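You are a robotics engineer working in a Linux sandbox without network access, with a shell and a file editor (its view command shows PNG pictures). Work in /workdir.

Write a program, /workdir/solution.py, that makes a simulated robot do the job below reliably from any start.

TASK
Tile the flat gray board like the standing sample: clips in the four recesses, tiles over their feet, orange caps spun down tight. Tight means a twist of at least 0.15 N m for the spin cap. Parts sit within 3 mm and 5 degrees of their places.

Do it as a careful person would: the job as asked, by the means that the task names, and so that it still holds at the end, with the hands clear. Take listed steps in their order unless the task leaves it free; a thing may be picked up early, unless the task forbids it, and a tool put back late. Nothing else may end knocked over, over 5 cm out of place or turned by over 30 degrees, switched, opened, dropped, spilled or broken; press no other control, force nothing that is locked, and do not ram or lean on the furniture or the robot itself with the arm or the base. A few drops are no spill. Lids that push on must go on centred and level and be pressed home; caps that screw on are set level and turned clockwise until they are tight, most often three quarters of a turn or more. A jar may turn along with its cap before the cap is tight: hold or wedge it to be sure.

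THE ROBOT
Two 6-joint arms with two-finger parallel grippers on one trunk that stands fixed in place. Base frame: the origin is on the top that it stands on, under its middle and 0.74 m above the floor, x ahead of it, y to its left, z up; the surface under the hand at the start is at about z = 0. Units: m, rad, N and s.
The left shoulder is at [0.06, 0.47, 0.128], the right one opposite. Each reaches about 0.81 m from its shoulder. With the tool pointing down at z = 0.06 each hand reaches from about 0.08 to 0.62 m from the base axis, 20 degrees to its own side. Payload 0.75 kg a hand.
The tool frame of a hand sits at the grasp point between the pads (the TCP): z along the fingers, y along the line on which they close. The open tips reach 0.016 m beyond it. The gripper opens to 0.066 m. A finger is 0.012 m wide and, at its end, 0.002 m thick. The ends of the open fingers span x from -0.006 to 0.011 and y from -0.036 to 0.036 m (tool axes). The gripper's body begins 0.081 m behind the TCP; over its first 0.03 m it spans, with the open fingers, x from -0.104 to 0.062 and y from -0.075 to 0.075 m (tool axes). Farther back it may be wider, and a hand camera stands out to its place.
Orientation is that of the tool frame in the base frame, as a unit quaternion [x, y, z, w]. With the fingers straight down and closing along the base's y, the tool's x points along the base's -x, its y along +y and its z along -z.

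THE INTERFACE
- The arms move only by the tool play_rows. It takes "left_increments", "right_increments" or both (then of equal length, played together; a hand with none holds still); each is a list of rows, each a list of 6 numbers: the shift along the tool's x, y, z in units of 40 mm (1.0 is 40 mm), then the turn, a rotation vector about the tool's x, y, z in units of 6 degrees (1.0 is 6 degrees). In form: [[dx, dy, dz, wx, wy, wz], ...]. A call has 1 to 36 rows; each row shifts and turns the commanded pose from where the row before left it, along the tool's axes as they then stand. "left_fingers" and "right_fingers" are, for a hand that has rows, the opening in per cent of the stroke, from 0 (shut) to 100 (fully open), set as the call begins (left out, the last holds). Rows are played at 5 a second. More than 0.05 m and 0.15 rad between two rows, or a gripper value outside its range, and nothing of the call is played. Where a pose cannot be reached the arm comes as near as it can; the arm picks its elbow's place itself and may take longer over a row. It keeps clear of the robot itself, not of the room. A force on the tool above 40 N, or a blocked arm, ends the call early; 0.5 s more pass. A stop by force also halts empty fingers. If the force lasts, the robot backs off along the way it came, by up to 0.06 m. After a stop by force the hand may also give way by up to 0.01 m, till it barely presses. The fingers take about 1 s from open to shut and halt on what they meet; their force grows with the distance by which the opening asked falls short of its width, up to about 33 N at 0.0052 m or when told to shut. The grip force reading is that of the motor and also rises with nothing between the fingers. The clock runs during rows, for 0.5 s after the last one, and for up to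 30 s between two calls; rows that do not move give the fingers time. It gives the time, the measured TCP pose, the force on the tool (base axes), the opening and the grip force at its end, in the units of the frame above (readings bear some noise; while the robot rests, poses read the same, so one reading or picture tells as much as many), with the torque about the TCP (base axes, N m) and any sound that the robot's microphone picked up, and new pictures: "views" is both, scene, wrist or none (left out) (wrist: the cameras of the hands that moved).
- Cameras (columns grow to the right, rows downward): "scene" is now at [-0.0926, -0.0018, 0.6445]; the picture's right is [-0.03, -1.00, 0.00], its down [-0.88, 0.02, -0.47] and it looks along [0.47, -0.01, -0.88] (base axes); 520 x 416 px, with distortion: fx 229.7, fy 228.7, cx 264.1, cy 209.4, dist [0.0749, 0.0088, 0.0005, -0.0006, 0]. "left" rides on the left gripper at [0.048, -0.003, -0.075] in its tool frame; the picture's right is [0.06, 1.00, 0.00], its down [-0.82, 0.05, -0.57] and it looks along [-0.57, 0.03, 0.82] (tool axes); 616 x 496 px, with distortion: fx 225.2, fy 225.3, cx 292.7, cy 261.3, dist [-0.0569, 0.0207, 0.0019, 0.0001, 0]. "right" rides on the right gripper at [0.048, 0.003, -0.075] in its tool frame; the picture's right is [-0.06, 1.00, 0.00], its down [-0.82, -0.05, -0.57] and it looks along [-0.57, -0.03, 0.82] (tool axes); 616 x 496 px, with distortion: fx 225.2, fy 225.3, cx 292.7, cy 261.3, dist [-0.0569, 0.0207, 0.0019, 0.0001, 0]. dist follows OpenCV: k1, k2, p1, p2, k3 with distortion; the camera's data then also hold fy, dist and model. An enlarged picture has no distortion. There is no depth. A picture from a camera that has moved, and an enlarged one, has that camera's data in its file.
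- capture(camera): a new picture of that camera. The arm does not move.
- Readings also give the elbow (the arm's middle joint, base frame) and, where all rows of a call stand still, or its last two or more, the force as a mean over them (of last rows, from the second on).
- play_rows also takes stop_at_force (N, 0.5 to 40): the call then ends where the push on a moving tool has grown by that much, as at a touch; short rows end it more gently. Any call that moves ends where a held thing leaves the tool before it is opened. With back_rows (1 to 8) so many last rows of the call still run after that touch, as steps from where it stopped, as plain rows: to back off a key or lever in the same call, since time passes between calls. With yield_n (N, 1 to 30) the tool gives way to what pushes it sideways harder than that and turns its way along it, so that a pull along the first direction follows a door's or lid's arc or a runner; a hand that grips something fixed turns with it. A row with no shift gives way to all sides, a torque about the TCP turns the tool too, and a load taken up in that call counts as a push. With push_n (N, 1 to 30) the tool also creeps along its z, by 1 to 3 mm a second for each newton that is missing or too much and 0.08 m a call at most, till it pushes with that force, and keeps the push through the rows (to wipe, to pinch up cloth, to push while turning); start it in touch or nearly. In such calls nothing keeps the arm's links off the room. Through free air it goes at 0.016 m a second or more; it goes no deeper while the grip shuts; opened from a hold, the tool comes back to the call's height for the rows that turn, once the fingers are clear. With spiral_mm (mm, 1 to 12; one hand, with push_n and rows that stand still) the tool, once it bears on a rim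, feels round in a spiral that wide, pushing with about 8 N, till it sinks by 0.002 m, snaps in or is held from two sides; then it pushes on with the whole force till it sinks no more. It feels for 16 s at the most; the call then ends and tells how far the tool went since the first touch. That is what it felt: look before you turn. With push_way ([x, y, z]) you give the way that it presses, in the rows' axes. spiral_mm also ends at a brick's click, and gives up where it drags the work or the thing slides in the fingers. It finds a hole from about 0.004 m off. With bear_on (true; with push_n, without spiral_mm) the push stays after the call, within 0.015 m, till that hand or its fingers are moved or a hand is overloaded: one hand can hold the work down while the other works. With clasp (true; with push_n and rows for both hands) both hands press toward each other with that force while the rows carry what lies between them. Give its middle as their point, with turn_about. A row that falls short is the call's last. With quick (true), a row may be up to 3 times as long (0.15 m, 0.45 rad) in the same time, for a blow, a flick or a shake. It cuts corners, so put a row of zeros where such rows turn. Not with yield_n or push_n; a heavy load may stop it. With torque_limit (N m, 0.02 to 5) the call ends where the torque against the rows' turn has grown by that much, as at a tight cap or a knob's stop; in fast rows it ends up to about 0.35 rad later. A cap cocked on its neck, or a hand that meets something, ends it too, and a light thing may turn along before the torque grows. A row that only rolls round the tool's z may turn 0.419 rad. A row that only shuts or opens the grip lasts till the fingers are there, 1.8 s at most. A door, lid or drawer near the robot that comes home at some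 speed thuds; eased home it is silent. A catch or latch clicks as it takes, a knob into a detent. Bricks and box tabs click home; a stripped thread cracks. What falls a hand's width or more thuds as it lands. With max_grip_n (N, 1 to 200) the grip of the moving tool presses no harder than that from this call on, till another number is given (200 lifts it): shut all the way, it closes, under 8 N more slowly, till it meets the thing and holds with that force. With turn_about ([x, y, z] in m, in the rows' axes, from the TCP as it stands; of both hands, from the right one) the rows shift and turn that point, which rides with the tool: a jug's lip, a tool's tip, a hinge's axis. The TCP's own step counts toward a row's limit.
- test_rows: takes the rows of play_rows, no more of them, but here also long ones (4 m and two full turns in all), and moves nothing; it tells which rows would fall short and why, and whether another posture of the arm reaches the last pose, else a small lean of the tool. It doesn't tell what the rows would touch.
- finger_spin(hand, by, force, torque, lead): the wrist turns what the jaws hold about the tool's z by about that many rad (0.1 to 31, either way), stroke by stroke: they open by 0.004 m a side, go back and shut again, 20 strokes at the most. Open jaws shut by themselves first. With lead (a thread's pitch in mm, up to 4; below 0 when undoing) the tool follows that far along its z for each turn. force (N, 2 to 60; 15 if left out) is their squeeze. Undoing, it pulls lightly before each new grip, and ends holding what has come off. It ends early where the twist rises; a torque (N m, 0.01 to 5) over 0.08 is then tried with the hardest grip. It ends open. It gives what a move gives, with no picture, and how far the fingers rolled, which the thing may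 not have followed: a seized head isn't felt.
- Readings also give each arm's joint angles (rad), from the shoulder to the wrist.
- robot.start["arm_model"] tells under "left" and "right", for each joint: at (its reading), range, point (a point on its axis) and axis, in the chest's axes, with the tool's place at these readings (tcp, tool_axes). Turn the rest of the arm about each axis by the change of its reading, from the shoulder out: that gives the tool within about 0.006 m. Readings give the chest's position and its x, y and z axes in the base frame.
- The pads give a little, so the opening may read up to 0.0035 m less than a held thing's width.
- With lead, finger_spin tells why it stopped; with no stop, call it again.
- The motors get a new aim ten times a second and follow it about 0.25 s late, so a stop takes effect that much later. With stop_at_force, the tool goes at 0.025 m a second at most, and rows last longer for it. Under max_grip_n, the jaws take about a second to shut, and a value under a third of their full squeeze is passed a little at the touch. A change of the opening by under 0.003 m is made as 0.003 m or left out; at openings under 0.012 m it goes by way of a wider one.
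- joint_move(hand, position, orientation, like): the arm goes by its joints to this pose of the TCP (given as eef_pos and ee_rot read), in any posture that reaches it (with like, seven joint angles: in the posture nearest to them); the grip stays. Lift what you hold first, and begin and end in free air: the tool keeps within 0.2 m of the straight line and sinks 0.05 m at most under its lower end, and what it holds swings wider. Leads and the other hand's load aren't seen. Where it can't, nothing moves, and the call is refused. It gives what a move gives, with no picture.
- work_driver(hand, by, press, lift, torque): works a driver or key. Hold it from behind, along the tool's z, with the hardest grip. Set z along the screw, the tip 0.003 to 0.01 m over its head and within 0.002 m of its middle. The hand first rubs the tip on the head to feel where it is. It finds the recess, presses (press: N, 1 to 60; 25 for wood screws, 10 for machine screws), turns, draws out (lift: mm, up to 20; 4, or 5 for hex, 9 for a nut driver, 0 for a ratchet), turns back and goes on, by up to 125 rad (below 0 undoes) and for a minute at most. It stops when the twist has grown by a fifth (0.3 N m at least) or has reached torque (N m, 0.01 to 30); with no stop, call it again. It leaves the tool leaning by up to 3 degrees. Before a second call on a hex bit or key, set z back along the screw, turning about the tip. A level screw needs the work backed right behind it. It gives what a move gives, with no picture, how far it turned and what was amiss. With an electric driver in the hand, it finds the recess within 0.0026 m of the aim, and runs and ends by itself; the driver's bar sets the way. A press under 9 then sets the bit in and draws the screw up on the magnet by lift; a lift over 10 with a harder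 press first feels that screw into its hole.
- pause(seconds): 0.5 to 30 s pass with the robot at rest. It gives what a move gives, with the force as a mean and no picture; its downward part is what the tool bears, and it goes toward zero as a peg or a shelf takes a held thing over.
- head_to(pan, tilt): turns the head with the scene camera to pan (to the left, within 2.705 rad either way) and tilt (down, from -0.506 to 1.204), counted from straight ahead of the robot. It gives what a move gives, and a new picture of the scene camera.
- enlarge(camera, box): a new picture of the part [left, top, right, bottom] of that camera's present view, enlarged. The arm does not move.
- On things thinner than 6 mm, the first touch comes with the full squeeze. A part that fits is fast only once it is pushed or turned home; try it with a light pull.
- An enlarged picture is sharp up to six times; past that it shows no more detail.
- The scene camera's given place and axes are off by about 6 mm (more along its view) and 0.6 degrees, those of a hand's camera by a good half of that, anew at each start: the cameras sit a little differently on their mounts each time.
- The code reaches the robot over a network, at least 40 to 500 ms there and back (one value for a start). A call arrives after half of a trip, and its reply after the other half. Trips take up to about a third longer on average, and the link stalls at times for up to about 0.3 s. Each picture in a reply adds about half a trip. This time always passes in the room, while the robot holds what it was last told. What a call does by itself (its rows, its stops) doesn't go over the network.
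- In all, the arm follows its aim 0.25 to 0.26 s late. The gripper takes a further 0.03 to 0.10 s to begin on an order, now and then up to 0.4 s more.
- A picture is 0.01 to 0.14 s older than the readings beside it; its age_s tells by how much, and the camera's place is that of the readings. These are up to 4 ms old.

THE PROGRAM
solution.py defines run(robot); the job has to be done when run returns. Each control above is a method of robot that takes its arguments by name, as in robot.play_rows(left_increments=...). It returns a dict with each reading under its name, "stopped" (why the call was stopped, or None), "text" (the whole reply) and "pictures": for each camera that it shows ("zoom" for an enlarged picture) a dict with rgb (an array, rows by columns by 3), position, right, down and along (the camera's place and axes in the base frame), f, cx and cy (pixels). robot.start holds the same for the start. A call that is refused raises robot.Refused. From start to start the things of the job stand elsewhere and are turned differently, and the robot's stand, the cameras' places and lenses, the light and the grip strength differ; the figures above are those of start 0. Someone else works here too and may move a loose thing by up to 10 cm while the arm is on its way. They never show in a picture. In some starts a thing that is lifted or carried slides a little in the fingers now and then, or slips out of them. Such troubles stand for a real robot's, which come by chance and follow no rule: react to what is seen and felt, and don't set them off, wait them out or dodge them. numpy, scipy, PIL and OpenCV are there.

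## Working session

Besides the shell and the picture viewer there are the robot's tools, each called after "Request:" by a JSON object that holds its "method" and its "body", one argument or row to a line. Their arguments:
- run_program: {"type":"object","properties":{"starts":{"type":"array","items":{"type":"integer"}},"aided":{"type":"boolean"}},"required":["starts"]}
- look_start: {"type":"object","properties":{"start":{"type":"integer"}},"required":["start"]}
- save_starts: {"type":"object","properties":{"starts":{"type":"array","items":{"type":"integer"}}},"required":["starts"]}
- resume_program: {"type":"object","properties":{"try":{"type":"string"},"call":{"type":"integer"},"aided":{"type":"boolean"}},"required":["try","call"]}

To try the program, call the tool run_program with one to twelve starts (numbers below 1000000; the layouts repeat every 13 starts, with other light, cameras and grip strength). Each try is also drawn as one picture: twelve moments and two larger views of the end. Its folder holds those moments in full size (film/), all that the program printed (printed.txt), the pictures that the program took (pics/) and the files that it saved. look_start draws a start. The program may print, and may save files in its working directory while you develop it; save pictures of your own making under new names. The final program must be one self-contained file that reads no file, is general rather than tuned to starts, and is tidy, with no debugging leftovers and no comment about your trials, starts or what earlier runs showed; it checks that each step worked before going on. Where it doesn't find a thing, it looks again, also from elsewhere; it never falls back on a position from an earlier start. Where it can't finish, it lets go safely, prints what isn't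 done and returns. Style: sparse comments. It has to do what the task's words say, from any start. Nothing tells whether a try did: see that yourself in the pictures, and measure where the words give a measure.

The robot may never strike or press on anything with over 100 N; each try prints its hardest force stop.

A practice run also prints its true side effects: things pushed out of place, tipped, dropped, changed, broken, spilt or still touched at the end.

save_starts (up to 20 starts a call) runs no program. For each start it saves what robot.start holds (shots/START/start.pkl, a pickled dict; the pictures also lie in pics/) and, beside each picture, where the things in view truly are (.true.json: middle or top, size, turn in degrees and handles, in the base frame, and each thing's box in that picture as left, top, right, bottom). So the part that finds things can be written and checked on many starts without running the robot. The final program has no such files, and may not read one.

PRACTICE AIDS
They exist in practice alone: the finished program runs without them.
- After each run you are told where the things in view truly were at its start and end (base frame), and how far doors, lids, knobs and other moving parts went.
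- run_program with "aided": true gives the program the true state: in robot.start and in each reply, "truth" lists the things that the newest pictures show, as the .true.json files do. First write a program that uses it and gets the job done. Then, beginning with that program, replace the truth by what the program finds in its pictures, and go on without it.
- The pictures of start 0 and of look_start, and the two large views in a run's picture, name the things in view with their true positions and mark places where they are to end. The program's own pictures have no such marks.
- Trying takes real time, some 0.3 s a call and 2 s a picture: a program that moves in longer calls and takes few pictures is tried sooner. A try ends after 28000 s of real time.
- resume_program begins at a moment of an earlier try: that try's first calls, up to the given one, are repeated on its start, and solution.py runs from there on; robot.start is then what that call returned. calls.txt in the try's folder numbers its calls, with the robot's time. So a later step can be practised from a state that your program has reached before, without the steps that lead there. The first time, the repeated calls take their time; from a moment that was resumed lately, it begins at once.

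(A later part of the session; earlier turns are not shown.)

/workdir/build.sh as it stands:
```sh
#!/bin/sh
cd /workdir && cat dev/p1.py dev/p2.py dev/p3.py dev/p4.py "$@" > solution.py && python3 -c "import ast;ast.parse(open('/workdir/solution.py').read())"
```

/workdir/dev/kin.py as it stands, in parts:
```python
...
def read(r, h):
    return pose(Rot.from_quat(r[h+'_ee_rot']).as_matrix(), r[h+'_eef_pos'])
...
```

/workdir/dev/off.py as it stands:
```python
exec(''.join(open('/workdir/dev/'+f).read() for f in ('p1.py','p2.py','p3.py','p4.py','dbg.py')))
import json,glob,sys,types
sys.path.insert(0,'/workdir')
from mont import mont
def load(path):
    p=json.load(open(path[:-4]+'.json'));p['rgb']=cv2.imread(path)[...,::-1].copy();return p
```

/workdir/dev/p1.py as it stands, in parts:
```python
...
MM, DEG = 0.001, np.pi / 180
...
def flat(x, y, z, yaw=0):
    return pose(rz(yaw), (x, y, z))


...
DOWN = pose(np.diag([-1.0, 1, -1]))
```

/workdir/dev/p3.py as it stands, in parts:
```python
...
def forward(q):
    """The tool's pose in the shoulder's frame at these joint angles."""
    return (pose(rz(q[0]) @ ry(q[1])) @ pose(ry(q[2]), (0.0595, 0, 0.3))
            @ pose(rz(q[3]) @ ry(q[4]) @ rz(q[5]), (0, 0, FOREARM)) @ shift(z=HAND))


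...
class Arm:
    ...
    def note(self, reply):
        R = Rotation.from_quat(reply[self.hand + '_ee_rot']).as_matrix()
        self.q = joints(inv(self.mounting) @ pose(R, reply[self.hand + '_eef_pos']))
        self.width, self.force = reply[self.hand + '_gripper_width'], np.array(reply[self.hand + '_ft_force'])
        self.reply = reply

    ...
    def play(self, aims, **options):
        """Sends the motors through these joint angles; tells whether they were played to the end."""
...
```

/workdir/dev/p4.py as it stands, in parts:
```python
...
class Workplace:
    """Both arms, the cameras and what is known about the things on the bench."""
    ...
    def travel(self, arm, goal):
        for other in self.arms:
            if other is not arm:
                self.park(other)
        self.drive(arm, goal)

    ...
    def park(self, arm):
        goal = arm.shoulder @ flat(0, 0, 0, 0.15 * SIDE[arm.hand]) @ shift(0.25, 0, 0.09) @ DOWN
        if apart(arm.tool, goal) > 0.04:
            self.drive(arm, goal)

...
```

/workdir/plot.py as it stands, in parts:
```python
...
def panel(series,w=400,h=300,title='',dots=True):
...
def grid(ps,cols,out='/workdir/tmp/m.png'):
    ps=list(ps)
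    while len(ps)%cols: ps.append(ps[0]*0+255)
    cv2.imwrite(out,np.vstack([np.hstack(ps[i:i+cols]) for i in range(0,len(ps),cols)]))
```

```bash
cd /workdir; d=$(ls -d runs/* | tail -1); echo $d; cat $d/printed.txt | tail -n +15
```

```text
runs/009_start1
saved at t 105.8
arrive right t 108.2 tip [  0.42 -19.46  75.38] [ 0.42  0.54  5.38  0.38 -0.38 -0.17] F [-1.8 -4.8 -0.5] w 65.9 0.1 None
glide right t 111.1 tip [  0.01 -20.23  25.52] [ 0.01 -0.23  1.52  0.37 -0.1   0.38] F [-0.2  0.5  1.7] w 30.0 0.1 None
settled right t 112.8 tip [  0.52 -20.01  23.46] [ 0.52 -0.01 -0.54 -0.29  0.07 -0.09] F [-2.4 -4.2 -0.4] w 30.0 0.0 None
step right t 113.7 tip [  0.62 -19.91  23.46]  F [-0.3 -2.   1.3] w 30.0 0.0 None
step right t 114.5 tip [  1.06 -19.15  22.34]  F [-0.9 -0.7  1.5] w 30.0 0.0 None
step right t 115.4 tip [  1.07 -19.2   19.85]  F [-0.7 -1.6  1.3] w 30.0 0.3 None
step right t 116.2 tip [  1.44 -18.82  18.22]  F [0.  0.7 1.3] w 30.0 0.1 None
step right t 117.1 tip [  1.72 -18.54  17.13]  F [-0.1 -0.8  1.3] w 30.0 0.1 None
step right t 117.9 tip [  2.09 -17.91  15.61]  F [ 0.4 -0.3  1.1] w 30.0 0.0 None
step right t 118.8 tip [  1.55 -18.39  13.93]  F [0.8 0.4 8.1] w 30.0 0.3 None
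step right t 119.6 tip [  1.65 -18.39  13.93]  F [-1.7 -2.5  9.9] w 30.2 1.1 None
step right t 120.5 tip [  1.75 -18.39  13.93]  F [-0.7 -3.3 13.3] w 30.6 1.8 None
#1 register [0.   0.06 0.16] [-0.14 -0.05  0.01] share 0.98 n 494
step right t 121.6 tip [  1.9  -18.4   13.91]  F [-1.3 -3.9 15.1] w 30.6 1.5 None
step right t 122.4 tip [  1.91 -18.36  13.91]  F [-1.7 -5.2 17.8] w 30.8 1.8 None
step right t 123.3 tip [  1.93 -18.39  14.  ]  F [-4.6 -5.8 19.3] w 30.8 2.5 None
step right t 124.1 tip [  2.04 -18.34  14.  ]  F [-2.9 -7.4 21.8] w 31.0 2.0 None
step right t 125.0 tip [  2.1  -18.36  13.97]  F [-4.  -8.2 22.8] w 31.0 2.7 None
#2 register [-0.09  0.07  0.19] [-0.12  0.03  0.08] share 0.99 n 496
up right t 126.8 tip [  0.84 -19.79  57.41] [  0.84   0.21 -22.59  -0.9    0.45   0.11] F [-0.5  0.7 -1.9] w 30.0 0.0 None
hover right t 129.3 tip [  -3.28 -199.11   98.23] [-1.1   0.2   4.23  0.63 -0.13 -0.22] F [ 2.7  3.  -0.6] w 44.1 0.1 None
#3 sight clip False [-0.53  1.86 -0.09  0.74 -0.2   0.95] share 1.00 n 71 colour 0.99 seen 1.00 [0.04 0.07 0.28 0.16 0.12 0.21]
   TRUTH clip [  -3. -199.   22.] yaw 34 tilt 0 [0.0, 0.043] {}  est [  -3.63 -198.03   -0.09] 33.6
low right t 131.2 tip [  -4.13 -197.93   57.44] [-0.59  0.38  5.53  0.35 -0.47 -0.08] F [-0.4  0.4  1.8] w 44.1 0.1 None
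#4 sight clip False [-0.23 -0.14 -0.03  0.19  0.21  0.27] share 1.00 n 76 colour 0.98 seen 1.00 [0.04 0.07 0.23 0.17 0.1  0.22]
down right t 132.7 tip [  -3.11 -198.42   21.8 ] [ 0.43  0.15 -0.08 -0.01  0.1   0.16] F [1.5 0.9 1.1] w 44.1 0.1 None
settled right t 132.7 tip [  -3.11 -198.42   21.8 ] [ 0.43  0.15 -0.08 -0.01  0.1   0.16] F [1.5 0.9 1.1] w 44.1 0.1 None
shut right t 134.3 tip [  -3.7  -197.98   20.2 ] [-0.16  0.59 -1.67  0.14  0.14  0.1 ] F [-0.6  1.8  5.3] w 1.3 25.9 None
#5 sight clip True [ 0.34  0.01  0.48 -1.89  0.09  0.25] share 1.00 n 44 colour 0.97 seen 0.69 [0.04 0.16 0.24 2.3  1.42 0.41]
lifted right t 136.2 tip [  -3.86 -199.13   91.2 ] [-0.31 -0.55 -2.67 -0.33  0.37  0.38] F [ 0.4 -0.5 -2.6] w 1.3 26.3 None
#6 sight clip True [ 0.33 -0.17 -0.06 -1.44 -0.05 -0.03] share 1.00 n 44 colour 0.96 seen 0.70 [0.04 0.15 0.24 2.28 1.47 0.42]
over right t 138.5 tip [ 31.1  -70.71  95.6 ] [-0.4  -0.71  1.6   0.04 -0.13 -0.19] F [-3.  -4.3 -0.5] w 1.3 26.0 None
#7 register [ 0.18  0.15 -0.16] [-0.1  -0.07 -0.  ] share 1.00 n 379
low right t 140.2 tip [ 31.56 -69.95  48.58] [ 0.17 -0.16  0.19 -0.26  0.13 -0.59] F [0.9 0.1 1.2] w 1.3 26.8 None
settled right t 140.2 tip [ 31.56 -69.95  48.58] [ 0.17 -0.16  0.19 -0.26  0.13 -0.59] F [0.9 0.1 1.2] w 1.3 26.8 None
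#8 register [-0.14  0.06 -0.03] [ 0.   -0.08 -0.  ] share 1.00 n 325
#9 sight clip True [-0.06 -0.08  0.07  0.18  0.53 -0.03] share 0.98 n 43 colour 0.98 seen 0.70 [0.04 0.15 0.24 2.27 1.5  0.42]
   TRUTH clip [ 31. -71.  49.] yaw -1 tilt 0 [0.027, 0.07] {}  est [ 31.45 -70.26  28.23] -0.6
low right t 141.8 tip [ 31.53 -70.63  36.58] [ 0.27 -0.99 -2.73 -0.01 -0.03  0.27] F [ 0.8 -0.1  1.8] w 1.3 25.6 None
settled right t 147.8 tip [ 30.55 -69.93  38.01] [-0.71 -0.29 -1.3  -0.09  0.22  0.28] F [ 2.   2.3 -0.7] w 1.3 26.1 None
#10 register [0.21 0.18 0.26] [-0.02  0.09 -0.  ] share 1.00 n 296
#11 sight clip True [-0.09 -0.15  0.46  0.31  0.29  0.14] share 0.95 n 42 colour 0.98 seen 0.70 [0.04 0.15 0.24 2.3  1.53 0.42]
   TRUTH clip [ 31. -70.  40.] yaw 0 tilt 0 [0.018, 0.061] {}  est [ 30.8  -70.3   18.42] 0.4
h4 right t 154.4 tip [ 31.82 -69.27  39.  ] [ 0.56  0.12  2.16  0.02 -0.04  0.08] F [-1.5 -2.2 -0.1] w 1.3 25.8 None
h2 right t 160.3 tip [ 31.55 -69.19  33.5 ] [ 0.29  0.2  -1.34  0.01 -0.05 -0.11] F [1.8 3.1 0.2] w 1.3 25.8 None
h0 right t 166.2 tip [ 31.33 -69.46  33.41] [ 0.07 -0.07  0.56  0.1   0.03 -0.11] F [-1.9 -3.2  1.2] w 1.3 26.0 None
#12 sight clip True [-0.08 -0.51  0.25  0.02 -0.48  0.03] share 1.00 n 31 colour 0.93 seen 0.71 [0.05 0.27 0.29 2.38 1.66 0.44]
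   TRUTH clip [ 31. -71.  35.] yaw 0 tilt 0 [0.013, 0.056] {}  est [ 31.48 -70.54  13.81] -0.1
open right t 169.0 tip [ 30.78 -70.22  33.52] [-0.47 -0.83  0.67 -0.15  0.12 -0.11] F [-0.8 -1.8 -0.1] w 30.2 0.1 None
#13 register [-0.23 -0.09  0.17] [ 0.1   0.01 -0.05] share 1.00 n 509
#14 sight clip False [-0.66 -0.69 -0.45  0.57  0.47 -0.13] share 1.00 n 56 colour 0.96 seen 1.00 [0.04 0.07 0.22 0.16 0.09 0.17]
   TRUTH clip [ 31. -71.  35.] yaw 0 tilt 0 [0.013, 0.056] {}  est [ 30.83 -71.23  13.35] -0.2
hover right t 174.0 tip [  53.97 -152.74   97.99] [ 0.25 -0.01  3.99  0.15 -0.03 -0.2 ] F [3.8 4.1 0.5] w 44.3 0.0 None
#15 sight clip False [-1.45  0.41  0.58 -0.01  0.02  0.99] share 1.00 n 46 colour 0.98 seen 0.95 [0.03 0.07 0.33 0.49 0.49 0.23]
   TRUTH clip [  53. -153.   22.] yaw -1 tilt 0 [0.0, 0.043] {}  est [  52.3  -152.28    0.58] -1.0
low right t 175.9 tip [  53.35 -151.83   59.16] [ 1.05  0.45  6.58  0.69 -0.53  0.2 ] F [-0.5  0.2  1.1] w 44.3 0.1 None
#16 sight clip False [ 0.11  0.26  0.3  -0.02  0.01  0.09] share 1.00 n 46 colour 0.98 seen 0.92 [0.03 0.07 0.25 0.49 0.48 0.23]
down right t 177.4 tip [  52.32 -152.65   21.88] [-0.1  -0.63 -1.    0.08 -0.34  0.11] F [ 0.3 -0.2  1.2] w 44.3 0.1 None
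settled right t 181.7 tip [  53.01 -152.06   22.32] [ 0.58 -0.05 -0.56 -0.07 -0.   -0.04] F [1.9 2.1 0. ] w 44.3 0.0 None
shut right t 183.3 tip [  52.61 -152.56   21.61] [ 0.18 -0.55 -1.26 -0.07 -0.01 -0.05] F [ 0.7  1.9 -0.9] w 1.3 26.4 None
#17 sight clip True [ 0.25 -0.25 -0.65 -0.28  1.24 -0.19] share 1.00 n 44 colour 0.99 seen 0.67 [0.04 0.14 0.26 2.32 1.57 0.42]
lifted right t 185.2 tip [  52.65 -152.67   89.62] [ 0.23 -0.65 -5.25 -0.29  0.26 -0.02] F [ 0.9  0.2 -2. ] w 1.3 25.9 None
#18 sight clip True [ 0.28 -0.39 -0.9  -1.03  0.48 -0.14] share 1.00 n 44 colour 0.98 seen 0.69 [0.04 0.15 0.25 2.31 1.5  0.42]
over right t 187.3 tip [-32.36 -68.64  96.04] [-0.86  1.36  2.04  0.03 -0.24  0.32] F [-1.1 -1.1  0.5] w 1.3 26.1 None
#19 register [-0.01 -0.02  0.01] [-0.04 -0.04 -0.02] share 1.00 n 328
low right t 189.0 tip [-31.56 -71.24  52.2 ] [ 0.21 -0.7   2.57 -0.04 -0.04  0.1 ] F [0.2 0.7 1.1] w 1.3 26.1 None
settled right t 189.9 tip [-31.46 -70.77  49.31] [ 0.31 -0.22 -0.32 -0.12  0.04  0.1 ] F [-0.6  0.   0.9] w 1.3 26.5 None
#20 register [-0.02 -0.16 -0.02] [-0.03  0.05 -0.03] share 0.99 n 256
#21 sight clip True [ 0.    0.05 -0.15  1.01 -0.39 -0.01] share 1.00 n 44 colour 0.99 seen 0.68 [0.04 0.14 0.24 2.3  1.57 0.41]
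   TRUTH clip [-31. -71.  49.] yaw 0 tilt 1 [0.027, 0.071] {}  est [-31.24 -70.39  27.51] 0.1
low right t 191.4 tip [-30.82 -70.9   40.63] [ 0.81 -0.69 -0.15  0.29 -0.05  0.03] F [-2.7 -4.  -0.5] w 1.3 26.3 None
settled right t 197.6 tip [-31.53 -69.37  40.75] [ 0.09  0.84 -0.04  0.04  0.04  0.21] F [ 2.7  5.3 -0.8] w 1.3 26.0 None
#22 register [-0.04  0.72  0.31] [0.04 0.02 0.08] share 1.00 n 251
#23 sight clip True [ 0.06 -0.09  0.46  0.16 -0.    0.03] share 1.00 n 44 colour 0.98 seen 0.68 [0.04 0.14 0.24 2.29 1.59 0.41]
   TRUTH clip [-32. -69.  41.] yaw 0 tilt 0 [0.019, 0.062] {}  est [-31.42 -68.51  19.74] 0.3
h4 right t 204.2 tip [-31.14 -70.57  38.78] [ 0.54 -0.51  0.46 -0.16  0.14 -0.02] F [-0.1 -1.6  1.1] w 1.3 26.2 None
h2 right t 210.1 tip [-31.47 -70.16  35.07] [ 0.21 -0.11 -1.25 -0.09  0.05  0.12] F [3.6 4.4 2.3] w 1.3 25.6 None
h0 right t 216.1 tip [-31.43 -70.18  35.15] [ 0.25 -0.12  0.83 -0.09 -0.11 -0.04] F [ 0.1 -0.4  4. ] w 1.3 26.4 None
#24 sight clip True [-0.09 -0.31  0.05  0.25 -0.04  0.12] share 1.00 n 30 colour 0.94 seen 0.69 [0.05 0.27 0.31 2.55 1.87 0.47]
   TRUTH clip [-32. -71.  35.] yaw 0 tilt 0 [0.013, 0.056] {}  est [-31.31 -70.47  13.88] 0.1
open right t 218.4 tip [-31.46 -70.3   35.26] [ 0.22 -0.24  0.94 -0.17 -0.03 -0.04] F [-0.8 -0.3 -0.1] w 30.2 0.1 None
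#25 register [ 0.1  -0.73 -0.2 ] [0.01 0.04 0.06] share 1.00 n 439
#26 sight clip False [-0.42 -0.84 -0.4   0.53  0.1   0.01] share 1.00 n 62 colour 0.96 seen 1.00 [0.04 0.07 0.23 0.16 0.1  0.17]
   TRUTH clip [-32. -71.  35.] yaw 0 tilt 0 [0.013, 0.056] {}  est [-31.72 -71.31  13.48] 0.1
```

```bash
cd /workdir && cat > dev/x3.py <<'E'
def run(robot):
    w = Workplace(robot)
    for arm in w.arms: w.park(arm)
    rng = np.random.default_rng(1)
    log = []
    t0 = time.time()
    arm = w.arms[1]
    T = flat(0.33, -0.08, 0.10, 90 * DEG) @ DOWN
    w.travel(arm, T)
    def rec(tag): log.append((tag, arm.reply['t'], arm.aim.copy(), arm.q.copy(), arm.force, np.array(arm.reply['right_joint angles'])))
    rec('go')
    q0 = arm.aim.copy()
    scale = np.array([1, 2, 2, 2, 2, 2]) * 1e-3
    for size, n in ((1, 10), (-1, 20), (2.5, 8), (-2.5, 8), (1, 8)):
        for k in range(n):
            arm.play([arm.aim + size * scale]); rec('step')
            if k % 5 == 4:
                arm.note(robot.pause(seconds=0.5)); rec('pause')
    print('real', time.time() - t0)
    for k in range(30):
        arm.play([q0 + rng.normal(0, 1, 6) * scale * 4]); rec('rand')
        if k % 3 == 0:
            arm.note(robot.pause(seconds=0.5)); rec('pause')
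    print('real', time.time() - t0)
    pickle.dump(log, open('log.pkl', 'wb'))
    # what the command is after a stop by force, and after joint_move
    R = arm.mounting @ forward(arm.q)
    r = robot.joint_move(hand='right', position=R[:3, 3].tolist(), orientation=Rotation.from_matrix(R[:3, :3]).as_quat().tolist())
    q = arm.q; arm.note(r); print('joint_move', r['t'], (arm.q - q) * 1000); print(r['text'][:200])
    print('real', time.time() - t0)
    for k in range(3): robot.capture(camera='right')
    print('real', time.time() - t0)
    for k in range(3): robot.enlarge(camera='right', box=[200, 200, 400, 360])
    print('real', time.time() - t0)
    robot.pause(seconds=10)
    print('real', time.time() - t0)
    arm.play([arm.aim] * 30)
    print('real', time.time() - t0)
E
./build.sh dev/dbg.py dev/x3.py
```

```text
(no output)
```

Request:
{"method": "run_program", "body": {
  "starts": [1,2,16,30],
  "aided": true
}}

```text
start 1: the program ran to its end; ended at 128 s after 115 calls; force stops 0; side effects: none; picture: runs/010_start1/film.png
truly, at the start (base frame, m): red half tile middle [0.376, -0.382, 0.005], turned -105.0 degrees; yellow half tile middle [0.202, -0.225, 0.005], turned 10.0 degrees; white long tile middle [0.114, 0.221, 0.005], turned -115.0 degrees; white long tile middle [0.521, 0.301, 0.005], turned -118.0 degrees; leveling clip middle [0.373, -0.153, 0.022], turned -91.0 degrees; leveling clip middle [0.463, -0.083, 0.022], turned 103.0 degrees; leveling clip middle [0.317, -0.199, 0.022], turned 124.0 degrees; leveling clip middle [0.41, -0.199, 0.022], turned 118.0 degrees; spin cap middle [0.563, -0.229, 0.013], turned -165.0 degrees; spin cap middle [0.183, -0.034, 0.013], turned -14.0 degrees; spin cap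 middle [0.42, -0.262, 0.013], turned 47.0 degrees; spin cap middle [0.456, -0.481, 0.013], turned 101.0 degrees; green half tile middle [0.255, -0.315, 0.005], turned 0.0 degrees; grey long tile middle [0.325, 0.31, 0.005], turned -90.0 degrees
truly, at the end (base frame, m): red half tile middle [0.376, -0.382, 0.005], turned -105.0 degrees; yellow half tile middle [0.202, -0.225, 0.005], turned 10.0 degrees; white long tile middle [0.114, 0.221, 0.005], turned -115.0 degrees; white long tile middle [0.521, 0.301, 0.005], turned -118.0 degrees; leveling clip middle [0.373, -0.153, 0.022], turned -91.0 degrees; leveling clip middle [0.463, -0.083, 0.022], turned 103.0 degrees; leveling clip middle [0.317, -0.199, 0.022], turned 124.0 degrees; leveling clip middle [0.41, -0.199, 0.022], turned 118.0 degrees; spin cap middle [0.183, -0.034, 0.013], turned -14.0 degrees; spin cap middle [0.42, -0.262, 0.013], turned 47.0 degrees; spin cap middle [0.456, -0.481, 0.013], turned 101.0 degrees; green half tile middle [0.255, -0.315, 0.005], turned 0.0 degrees; grey long tile middle [0.325, 0.31, 0.005], turned -90.0 degrees
real 45.201905965805054
real 74.04101634025574
joint_move 109.1 [ 0.02  5.45  0.46 -2.95  0.74  2.2 ]
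t: 109.1
left_eef_pos: [0.3033, 0.5076, 0.2158]
left_ee_rot: [-0.076, 0.997, -0.011, 0.001]
left_ft_force: [0.6, 0.7, -0.1]
left_torque: [-0.01, 0.03, 0.01]
left_gripper_width: 0.0659
left_grip_force:
real 74.75314521789551
real 77.90472292900085
real 80.23123741149902
real 86.52294397354126
real 91.2367651462555

start 2: the program ran to its end; ended at 123 s after 115 calls; force stops 0; side effects: none; picture: runs/010_start2/film.png
truly, at the start (base frame, m): red half tile middle [0.195, -0.383, 0.005], turned 105.0 degrees; yellow half tile middle [0.247, -0.134, 0.005], turned 1.0 degrees; white long tile middle [0.079, 0.264, 0.005], turned -5.0 degrees; white long tile middle [0.485, 0.396, 0.005], turned -84.0 degrees; leveling clip middle [0.183, 0.132, 0.022], turned -47.0 degrees; leveling clip middle [0.351, -0.07, 0.022], turned 120.0 degrees; leveling clip middle [0.352, -0.124, 0.022], turned 101.0 degrees; leveling clip middle [0.641, -0.268, 0.022], turned -7.0 degrees; spin cap middle [0.453, 0.045, 0.013], turned 152.0 degrees; spin cap middle [0.111, -0.111, 0.013], turned 0.0 degrees; spin cap middle [0.593, -0.132, 0.013], turned 104.0 degrees; spin cap middle [0.476, -0.276, 0.013], turned -14.0 degrees; green half tile middle [0.255, -0.215, 0.005], turned 0.0 degrees; grey long tile middle [0.325, 0.41, 0.005], turned -90.0 degrees
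truly, at the end (base frame, m): red half tile middle [0.195, -0.383, 0.005], turned 105.0 degrees; yellow half tile middle [0.247, -0.134, 0.005], turned 1.0 degrees; white long tile middle [0.079, 0.264, 0.005], turned -5.0 degrees; white long tile middle [0.485, 0.396, 0.005], turned -84.0 degrees; leveling clip middle [0.183, 0.132, 0.022], turned -47.0 degrees; leveling clip middle [0.351, -0.07, 0.022], turned 120.0 degrees; leveling clip middle [0.352, -0.124, 0.022], turned 101.0 degrees; leveling clip middle [0.641, -0.268, 0.022], turned -7.0 degrees; spin cap middle [0.453, 0.045, 0.013], turned 152.0 degrees; spin cap middle [0.111, -0.111, 0.013], turned 0.0 degrees; spin cap middle [0.593, -0.132, 0.013], turned 104.0 degrees; spin cap middle [0.476, -0.276, 0.013], turned -14.0 degrees; green half tile middle [0.255, -0.215, 0.005], turned 0.0 degrees; grey long tile middle [0.325, 0.41, 0.005], turned -90.0 degrees
real 44.076459884643555
real 71.12507700920105
joint_move 105.0 [-0.3   6.73 -0.03  1.15 -0.82 -0.48]
t: 105.0
left_eef_pos: [0.3038, 0.5058, 0.2175]
left_ee_rot: [-0.074, 0.997, -0.011, 0.0]
left_ft_force: [0.2, 1.0, 0.3]
left_torque: [-0.01, -0.03, 0.01]
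left_gripper_width: 0.066
left_grip_force: 0.
real 72.11875367164612
real 75.2200403213501
real 77.57365894317627
real 84.08973169326782
real 88.55670404434204

start 16: the program ran to its end; ended at 155 s after 115 calls; force stops 0; side effects: none; picture: runs/010_start16/film.png
truly, at the start (base frame, m): red half tile middle [0.459, -0.479, 0.005], turned 93.0 degrees; yellow half tile middle [0.299, -0.293, 0.005], turned -18.0 degrees; white long tile middle [0.168, 0.152, 0.005], turned 91.0 degrees; white long tile middle [0.494, 0.208, 0.005], turned -114.0 degrees; leveling clip middle [0.179, -0.266, 0.022], turned 40.0 degrees; leveling clip middle [0.074, -0.293, 0.022], turned -167.0 degrees; leveling clip middle [0.329, -0.489, 0.022], turned -118.0 degrees; leveling clip middle [0.426, -0.57, 0.022], turned -86.0 degrees; spin cap middle [0.476, 0.005, 0.013], turned -16.0 degrees; spin cap middle [0.468, -0.29, 0.013], turned -28.0 degrees; spin cap middle [0.467, -0.172, 0.013], turned -179.0 degrees; spin cap middle [0.298, -0.62, 0.013], turned -140.0 degrees; grey long tile middle [0.325, 0.21, 0.005], turned -90.0 degrees; green half tile middle [0.255, -0.415, 0.005], turned 0.0 degrees
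truly, at the end (base frame, m): red half tile middle [0.459, -0.479, 0.005], turned 93.0 degrees; yellow half tile middle [0.299, -0.293, 0.005], turned -18.0 degrees; white long tile middle [0.168, 0.152, 0.005], turned 91.0 degrees; white long tile middle [0.494, 0.208, 0.005], turned -114.0 degrees; leveling clip middle [0.179, -0.266, 0.022], turned 40.0 degrees; leveling clip middle [0.074, -0.293, 0.022], turned -167.0 degrees; leveling clip middle [0.329, -0.489, 0.022], turned -118.0 degrees; spin cap middle [0.476, 0.005, 0.013], turned -16.0 degrees; spin cap middle [0.468, -0.29, 0.013], turned -28.0 degrees; spin cap middle [0.467, -0.172, 0.013], turned -179.0 degrees; spin cap middle [0.298, -0.62, 0.013], turned -140.0 degrees; grey long tile middle [0.325, 0.21, 0.005], turned -90.0 degrees; green half tile middle [0.255, -0.415, 0.005], turned 0.0 degrees
real 55.74004864692688
real 90.4494116306305
joint_move 133.6 [ 0.29  5.93 -0.72 -0.88  1.06  0.55]
t: 133.6
left_eef_pos: [0.3042, 0.5067, 0.2181]
left_ee_rot: [-0.072, 0.997, -0.003, 0.001]
left_ft_force: [0.4, 0.3, -0.4]
left_torque: [-0.03, 0.0, -0.02]
left_gripper_width: 0.0659
left_grip_force:
real 91.30182647705078
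real 94.60348701477051
real 97.60142946243286
real 104.17813849449158
real 109.02184867858887

start 30: the program ran to its end; ended at 128 s after 115 calls; force stops 0; side effects: none; picture: runs/010_start30/film.png
truly, at the start (base frame, m): red half tile middle [0.31, -0.385, 0.005], turned 55.0 degrees; yellow half tile middle [0.151, -0.086, 0.005], turned 20.0 degrees; white long tile middle [0.09, 0.239, 0.005], turned -39.0 degrees; white long tile middle [0.464, 0.471, 0.005], turned -93.0 degrees; leveling clip middle [0.37, -0.067, 0.022], turned -113.0 degrees; leveling clip middle [0.155, -0.186, 0.022], turned 56.0 degrees; leveling clip middle [0.276, -0.076, 0.022], turned -41.0 degrees; leveling clip middle [0.091, -0.325, 0.022], turned 124.0 degrees; spin cap middle [0.525, -0.337, 0.013], turned -38.0 degrees; spin cap middle [0.386, -0.267, 0.013], turned -156.0 degrees; spin cap middle [0.466, -0.02, 0.013], turned -52.0 degrees; spin cap middle [0.568, -0.176, 0.013], turned 45.0 degrees; green half tile middle [0.255, -0.215, 0.005], turned 0.0 degrees; grey long tile middle [0.325, 0.41, 0.005], turned -90.0 degrees
truly, at the end (base frame, m): red half tile middle [0.31, -0.385, 0.005], turned 55.0 degrees; yellow half tile middle [0.151, -0.086, 0.005], turned 20.0 degrees; white long tile middle [0.09, 0.239, 0.005], turned -39.0 degrees; white long tile middle [0.464, 0.471, 0.005], turned -93.0 degrees; leveling clip middle [0.37, -0.067, 0.022], turned -113.0 degrees; leveling clip middle [0.155, -0.186, 0.022], turned 56.0 degrees; leveling clip middle [0.276, -0.076, 0.022], turned -41.0 degrees; leveling clip middle [0.091, -0.325, 0.022], turned 124.0 degrees; spin cap middle [0.525, -0.337, 0.013], turned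 -38.0 degrees; spin cap middle [0.386, -0.267, 0.013], turned -156.0 degrees; spin cap middle [0.466, -0.02, 0.013], turned -52.0 degrees; green half tile middle [0.255, -0.215, 0.005], turned 0.0 degrees; grey long tile middle [0.325, 0.41, 0.005], turned -90.0 degrees
real 45.430930852890015
real 73.97286987304688
joint_move 109.5 [ 0.45  5.65  1.13 -3.26 -2.07  1.35]
t: 109.5
left_eef_pos: [0.3034, 0.5072, 0.2156]
left_ee_rot: [-0.075, 0.997, -0.01, 0.0]
left_ft_force: [-1.0, -0.2, 0.5]
left_torque: [0.0, -0.01, -0.02]
left_gripper_width: 0.0661
left_grip_force: 0
real 74.7013635635376
real 77.64052510261536
real 79.89919519424438
real 85.97619533538818
real 90.7473213672638
```

```bash
cd /workdir; cat > tmp/t6.py <<'E'
import pickle,glob,sys,numpy as np;sys.path.insert(0,'.')
from plot import *
ps=[]
for d in sorted(glob.glob('runs/010_*')):
    L=pickle.load(open(d+'/log.pkl','rb'))
    A=np.array([l[2] for l in L]);Q=np.array([l[3] for l in L]);tag=np.array([l[0] for l in L])
    n=np.where(tag=='rand')[0][0]
    for j in range(5):
        ps.append(panel([((A[:n,j]-A[0,j])*1000,(Q[:n,j]-A[0,j])*1000)],w=330,h=260,title=d[-7:]+' j%d'%j))
    i=np.where(tag=='pause')[0];print(d,'pause move rms',np.round((Q[i]-Q[i-1]).std(0)*1000,2),'max',np.round(abs(Q[i]-Q[i-1]).max(0)*1000,2))
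grid(ps,5)
E
python3 tmp/t6.py
```

```text
runs/010_start1 pause move rms [0.43 0.89 1.41 1.03 1.5  1.55] max [1.06 2.6  2.88 2.39 4.21 4.15]
runs/010_start16 pause move rms [0.62 0.54 1.66 0.87 1.76 1.35] max [1.24 0.99 3.18 2.41 4.89 3.92]
runs/010_start2 pause move rms [0.55 0.77 0.91 1.   1.86 1.31] max [2.04 1.9  1.54 3.41 5.23 3.28]
runs/010_start30 pause move rms [0.73 1.17 1.62 1.86 1.96 1.33] max [2.23 3.18 3.14 5.68 5.24 2.92]
```

View /workdir/tmp/m.png

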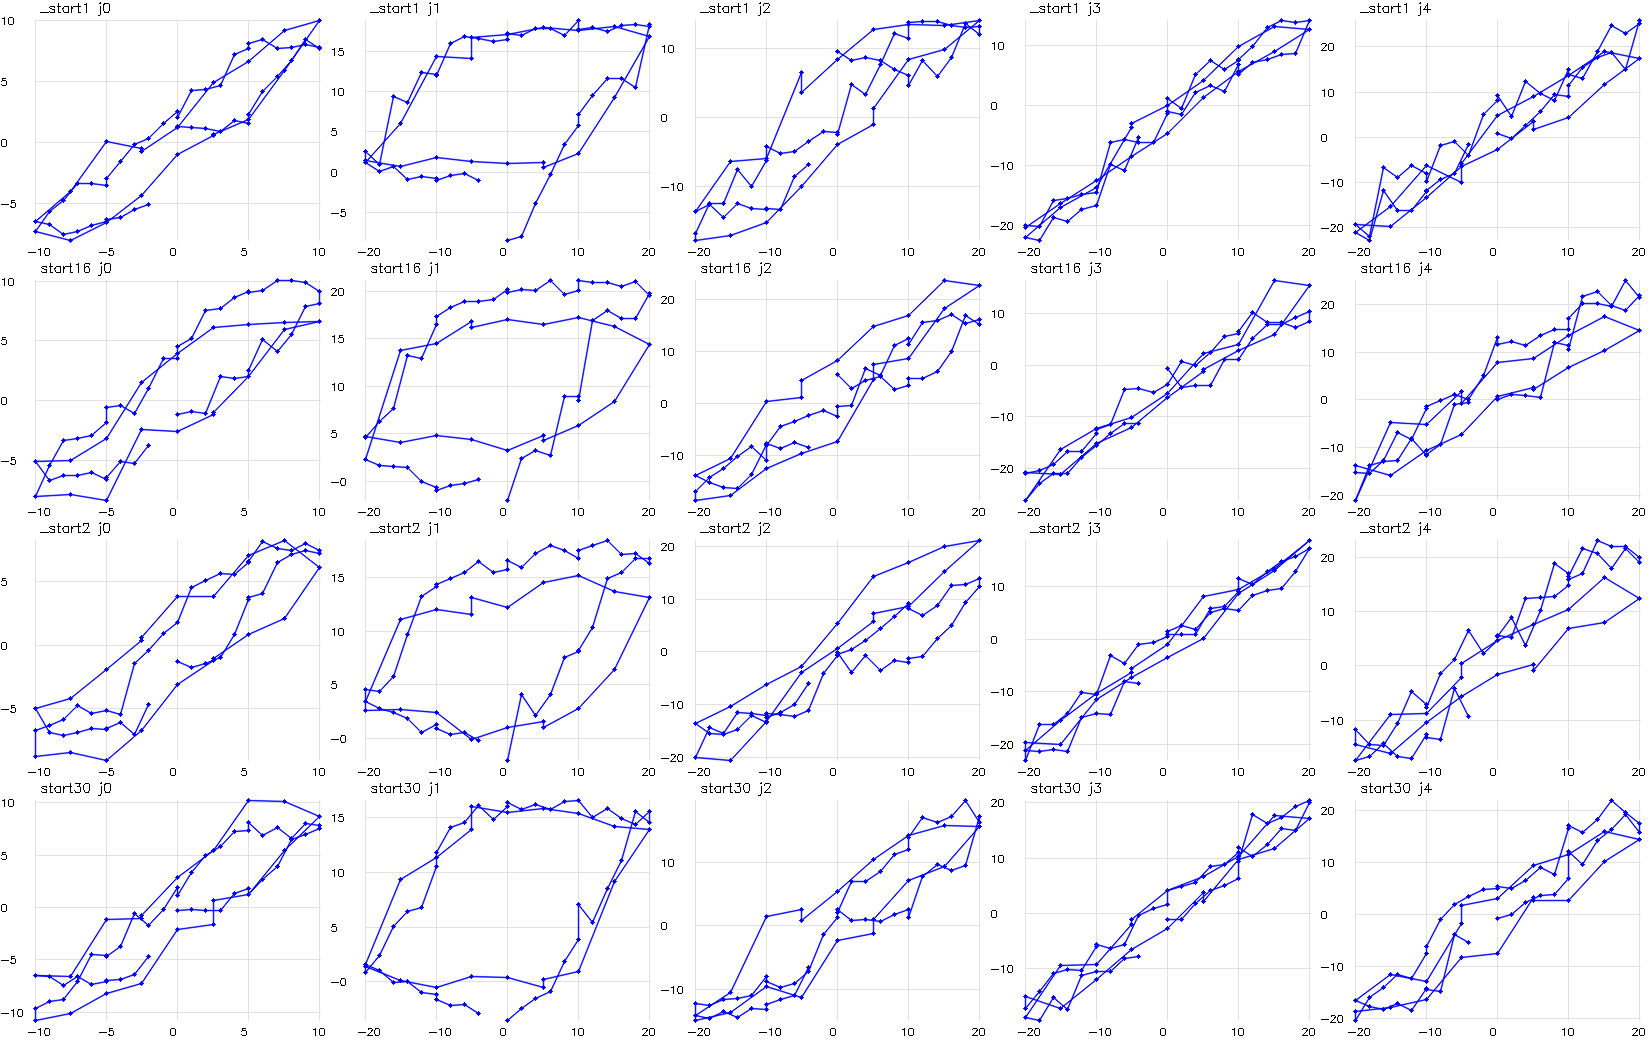

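```bash
cd /workdir && cat > tmp/t7.py <<'E'
exec(open('dev/off.py').read())
L=pickle.load(open('runs/004_start1/log.pkl','rb'))
k=0
for i,(tag,h,cmd,r) in enumerate(L[:75]):
    if 't' in r and i>40: print(i,tag,h,r['t'],r['left_eef_pos'],r['left_ee_rot'],r['right_eef_pos'],r['right_ee_rot'])
L=pickle.load(open('runs/010_start1/log.pkl','rb'))
P=lambda q:forward(q)[:3,3]*1000
for a,b,c in zip(L,L[1:],L[2:]):
    if c[0]=='pause': print(b[0],'aim step',P(b[2])-P(a[2]),'moved',P(b[3])-P(a[3]),'then',P(c[3])-P(b[3]),(c[5]-b[5])*1000)
E
python3 tmp/t7.py
```

```text
41 go left 77.2 [0.3261, 0.0813, 0.0766] [0.706, 0.708, 0.0, -0.004] [0.3494, -0.3998, 0.2479] [0.0, 1.0, 0.004, -0.003]
42 go left 78.5 [0.3255, 0.0824, 0.0756] [0.706, 0.708, 0.0, -0.005] [0.3493, -0.3998, 0.2479] [0.0, 1.0, 0.004, -0.003]
43 go left 79.9 [0.325, 0.083, 0.0746] [0.706, 0.708, 0.001, -0.006] [0.3493, -0.3998, 0.2479] [0.0, 1.0, 0.004, -0.003]
44 go left 81.2 [0.3244, 0.0839, 0.0733] [0.706, 0.708, 0.001, -0.006] [0.3493, -0.3998, 0.2479] [0.0, 1.0, 0.004, -0.003]
45 go left 82.5 [0.3244, 0.0837, 0.0739] [0.706, 0.708, 0.001, -0.005] [0.3493, -0.3998, 0.248] [0.0, 1.0, 0.004, -0.003]
46 go left 83.7 [0.3245, 0.0853, 0.0736] [0.706, 0.708, 0.001, -0.007] [0.3493, -0.3998, 0.248] [0.0, 1.0, 0.004, -0.003]
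47 go left 85.0 [0.3245, 0.0854, 0.0737] [0.706, 0.708, 0.001, -0.006] [0.3493, -0.3998, 0.248] [0.0, 1.0, 0.004, -0.003]
48 go left 86.3 [0.3245, 0.0854, 0.0739] [0.706, 0.708, 0.001, -0.006] [0.3493, -0.3998, 0.248] [0.0, 1.0, 0.004, -0.003]
49 go left 87.5 [0.3246, 0.0853, 0.0741] [0.706, 0.708, 0.001, -0.005] [0.3493, -0.3998, 0.248] [0.0, 1.0, 0.004, -0.003]
50 go left 88.9 [0.3249, 0.0847, 0.0746] [0.706, 0.708, 0.001, -0.004] [0.3493, -0.3998, 0.248] [0.0, 1.0, 0.004, -0.003]
51 go left 90.1 [0.3256, 0.0833, 0.077] [0.706, 0.708, 0.0, -0.002] [0.3493, -0.3998, 0.248] [0.0, 1.0, 0.004, -0.003]
52 go left 91.4 [0.3255, 0.0824, 0.0777] [0.706, 0.708, 0.0, -0.001] [0.3493, -0.3998, 0.2481] [0.0, 1.0, 0.004, -0.003]
53 go left 92.7 [0.3255, 0.0823, 0.078] [0.706, 0.708, 0.0, -0.001] [0.3493, -0.3998, 0.2481] [0.0, 1.0, 0.004, -0.002]
54 go left 93.9 [0.3256, 0.0822, 0.0781] [0.706, 0.708, 0.0, 0.0] [0.3493, -0.3998, 0.2481] [0.0, 1.0, 0.004, -0.002]
55 go left 95.2 [0.3256, 0.082, 0.0781] [0.706, 0.708, 0.0, 0.0] [0.3493, -0.3998, 0.2481] [0.0, 1.0, 0.004, -0.002]
56 go left 96.5 [0.3261, 0.0815, 0.0783] [0.706, 0.708, 0.0, 0.001] [0.3493, -0.3998, 0.2481] [0.0, 1.0, 0.004, -0.002]
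57 go left 97.8 [0.3263, 0.0809, 0.0781] [0.706, 0.708, -0.001, 0.003] [0.3493, -0.3998, 0.2481] [0.0, 1.0, 0.004, -0.002]
58 go left 99.0 [0.3265, 0.0806, 0.0777] [0.706, 0.708, -0.001, 0.004] [0.3493, -0.3998, 0.2481] [0.0, 1.0, 0.004, -0.002]
60 go left 101.8 [0.3264, 0.0805, 0.0773] [0.706, 0.708, -0.001, 0.003] [0.349, -0.3999, 0.2482] [0.0, 1.0, 0.004, -0.002]
62 go left 104.5 [0.3263, 0.0806, 0.0771] [0.706, 0.708, -0.001, 0.003] [0.349, -0.4, 0.2482] [0.0, 1.0, 0.004, -0.002]
64 go left 108.6 [0.3485, 0.4211, 0.2447] [0.001, 1.0, -0.006, -0.01] [0.349, -0.4, 0.2482] [0.0, 1.0, 0.004, -0.002]
65 go right 111.8 [0.3486, 0.4213, 0.2454] [0.001, 1.0, -0.007, -0.009] [0.3237, -0.0997, 0.1408] [-0.001, 1.0, -0.001, 0.0]
66 go right 114.4 [0.3487, 0.4213, 0.2459] [0.001, 1.0, -0.007, -0.008] [0.3239, -0.0995, 0.1409] [-0.381, 0.925, 0.0, 0.0]
67 go right 116.9 [0.3485, 0.4209, 0.2465] [0.001, 1.0, -0.007, -0.007] [0.3241, -0.0992, 0.1407] [-0.705, 0.709, 0.0, 0.001]
68 go right 118.6 [0.3485, 0.4209, 0.2468] [0.0, 1.0, -0.007, -0.007] [0.3269, -0.0792, 0.085] [-0.706, 0.708, 0.001, 0.005]
69 go right 120.2 [0.3485, 0.4209, 0.247] [0.0, 1.0, -0.007, -0.006] [0.3547, -0.0805, 0.0468] [-0.705, 0.709, -0.002, -0.002]
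70 go right 121.9 [0.3486, 0.4211, 0.2471] [0.0, 1.0, -0.008, -0.006] [0.2937, -0.0798, 0.0374] [-0.706, 0.708, -0.004, -0.009]
71 go right 124.4 [0.3485, 0.4211, 0.2473] [0.0, 1.0, -0.008, -0.006] [0.2928, -0.0814, 0.0693] [0.924, -0.383, 0.0, 0.011]
72 go right 126.9 [0.3485, 0.4211, 0.2475] [0.0, 1.0, -0.008, -0.006] [0.3235, -0.0398, 0.0811] [0.708, -0.706, 0.002, 0.002]
73 go right 128.4 [0.3484, 0.4211, 0.2476] [0.0, 1.0, -0.008, -0.005] [0.3247, -0.0, 0.0811] [0.708, -0.706, 0.002, 0.001]
74 go right 130.2 [0.3484, 0.421, 0.2477] [0.0, 1.0, -0.008, -0.005] [0.2494, 0.0013, 0.0691] [0.708, -0.706, 0.007, 0.011]
step aim step [-1.29 -0.37 -1.49] moved [-0.5  0.6 -0.9] then [-0.1 -0.1 -0.2] [0. 0. 0. 0. 0. 0. 0.]
step aim step [-1.3  -0.4  -1.45] moved [-1.8 -1.3 -3.1] then [-0.1 -0.1 -0.2] [0. 0. 0. 0. 0. 0. 0.]
step aim step [1.29 0.37 1.49] moved [ 0.4 -0.4  0.2] then [0.4 0.2 0.1] [0. 0. 0. 0. 0. 0. 0.]
step aim step [1.28 0.34 1.53] moved [1.2 0.5 1.9] then [0.3 0.  0.3] [-1.  0.  0.  0.  0.  0. -1.]
step aim step [1.27 0.31 1.57] moved [ 2.7 -0.1  1.6] then [0.3 0.  0.5] [0. 0. 0. 0. 0. 0. 0.]
step aim step [1.26 0.28 1.61] moved [1.  0.  0.5] then [0.2 0.2 0.8] [ 0.  0.  0. -1.  0.  0.  0.]
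step aim step [-3.21 -0.87 -3.8 ] moved [-2.7 -0.6 -0.9] then [-0.2 -0.2 -0.4] [0. 2. 0. 0. 0. 0. 0.]
step aim step [3.2  0.83 3.85] moved [3.2 2.  1.5] then [0.1 0.1 0.4] [0. 0. 0. 0. 0. 0. 0.]
step aim step [-1.27 -0.31 -1.58] moved [-0.7 -0.5  0.1] then [-0.1  0.   0.1] [0. 0. 0. 0. 0. 0. 0.]
rand aim step [-2.77 -3.4  -6.91] moved [-1.7 -1.3 -1.8] then [-0.1 -0.2 -0.3] [0. 0. 0. 0. 0. 0. 0.]
rand aim step [-0.55 -3.33 -0.75] moved [-0.3 -1.1 -0.2] then [-0.  0.  0.] [0. 0. 0. 0. 0. 0. 0.]
rand aim step [ 7.7  -2.94  0.79] moved [ 5.5 -1.6  0.1] then [ 0.  -0.   0.1] [ 0. -2.  0.  0.  0.  0.  0.]
rand aim step [-0.14  2.95  6.04] moved [-0.5  0.1 -0.5] then [0.  0.2 0.1] [0. 0. 0. 0. 0. 0. 0.]
rand aim step [-0.13 -1.93 -4.4 ] moved [-0.7  0.5 -2.2] then [ 0.1 -0.2 -0.3] [0. 0. 0. 0. 0. 0. 0.]
rand aim step [-0.82 -1.94  0.37] moved [-0.6 -1.5  0.8] then [0.1 0.1 0.2] [ 1.  0.  0. -2. -2.  0.  0.]
rand aim step [-0.77  4.55  7.39] moved [-1.   0.7  0.2] then [-0.   0.2  0.2] [0. 0. 0. 0. 0. 0. 0.]
rand aim step [  6.18  -3.42 -11.85] moved [6.  0.  0.5] then [ 0.1 -0.1 -0.2] [0. 0. 0. 1. 0. 0. 0.]
rand aim step [-0.92 -2.46 -4.7 ] moved [-1.  -0.8 -1.3] then [-0.1 -0.1 -0.1] [0. 0. 0. 2. 0. 0. 0.]
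rand aim step [-6.21 -5.32 -6.8 ] moved [-3.2 -4.2 -5.1] then [-0.5 -0.4 -0.1] [ 0.  0.  0.  0.  0.  2. -1.]
```

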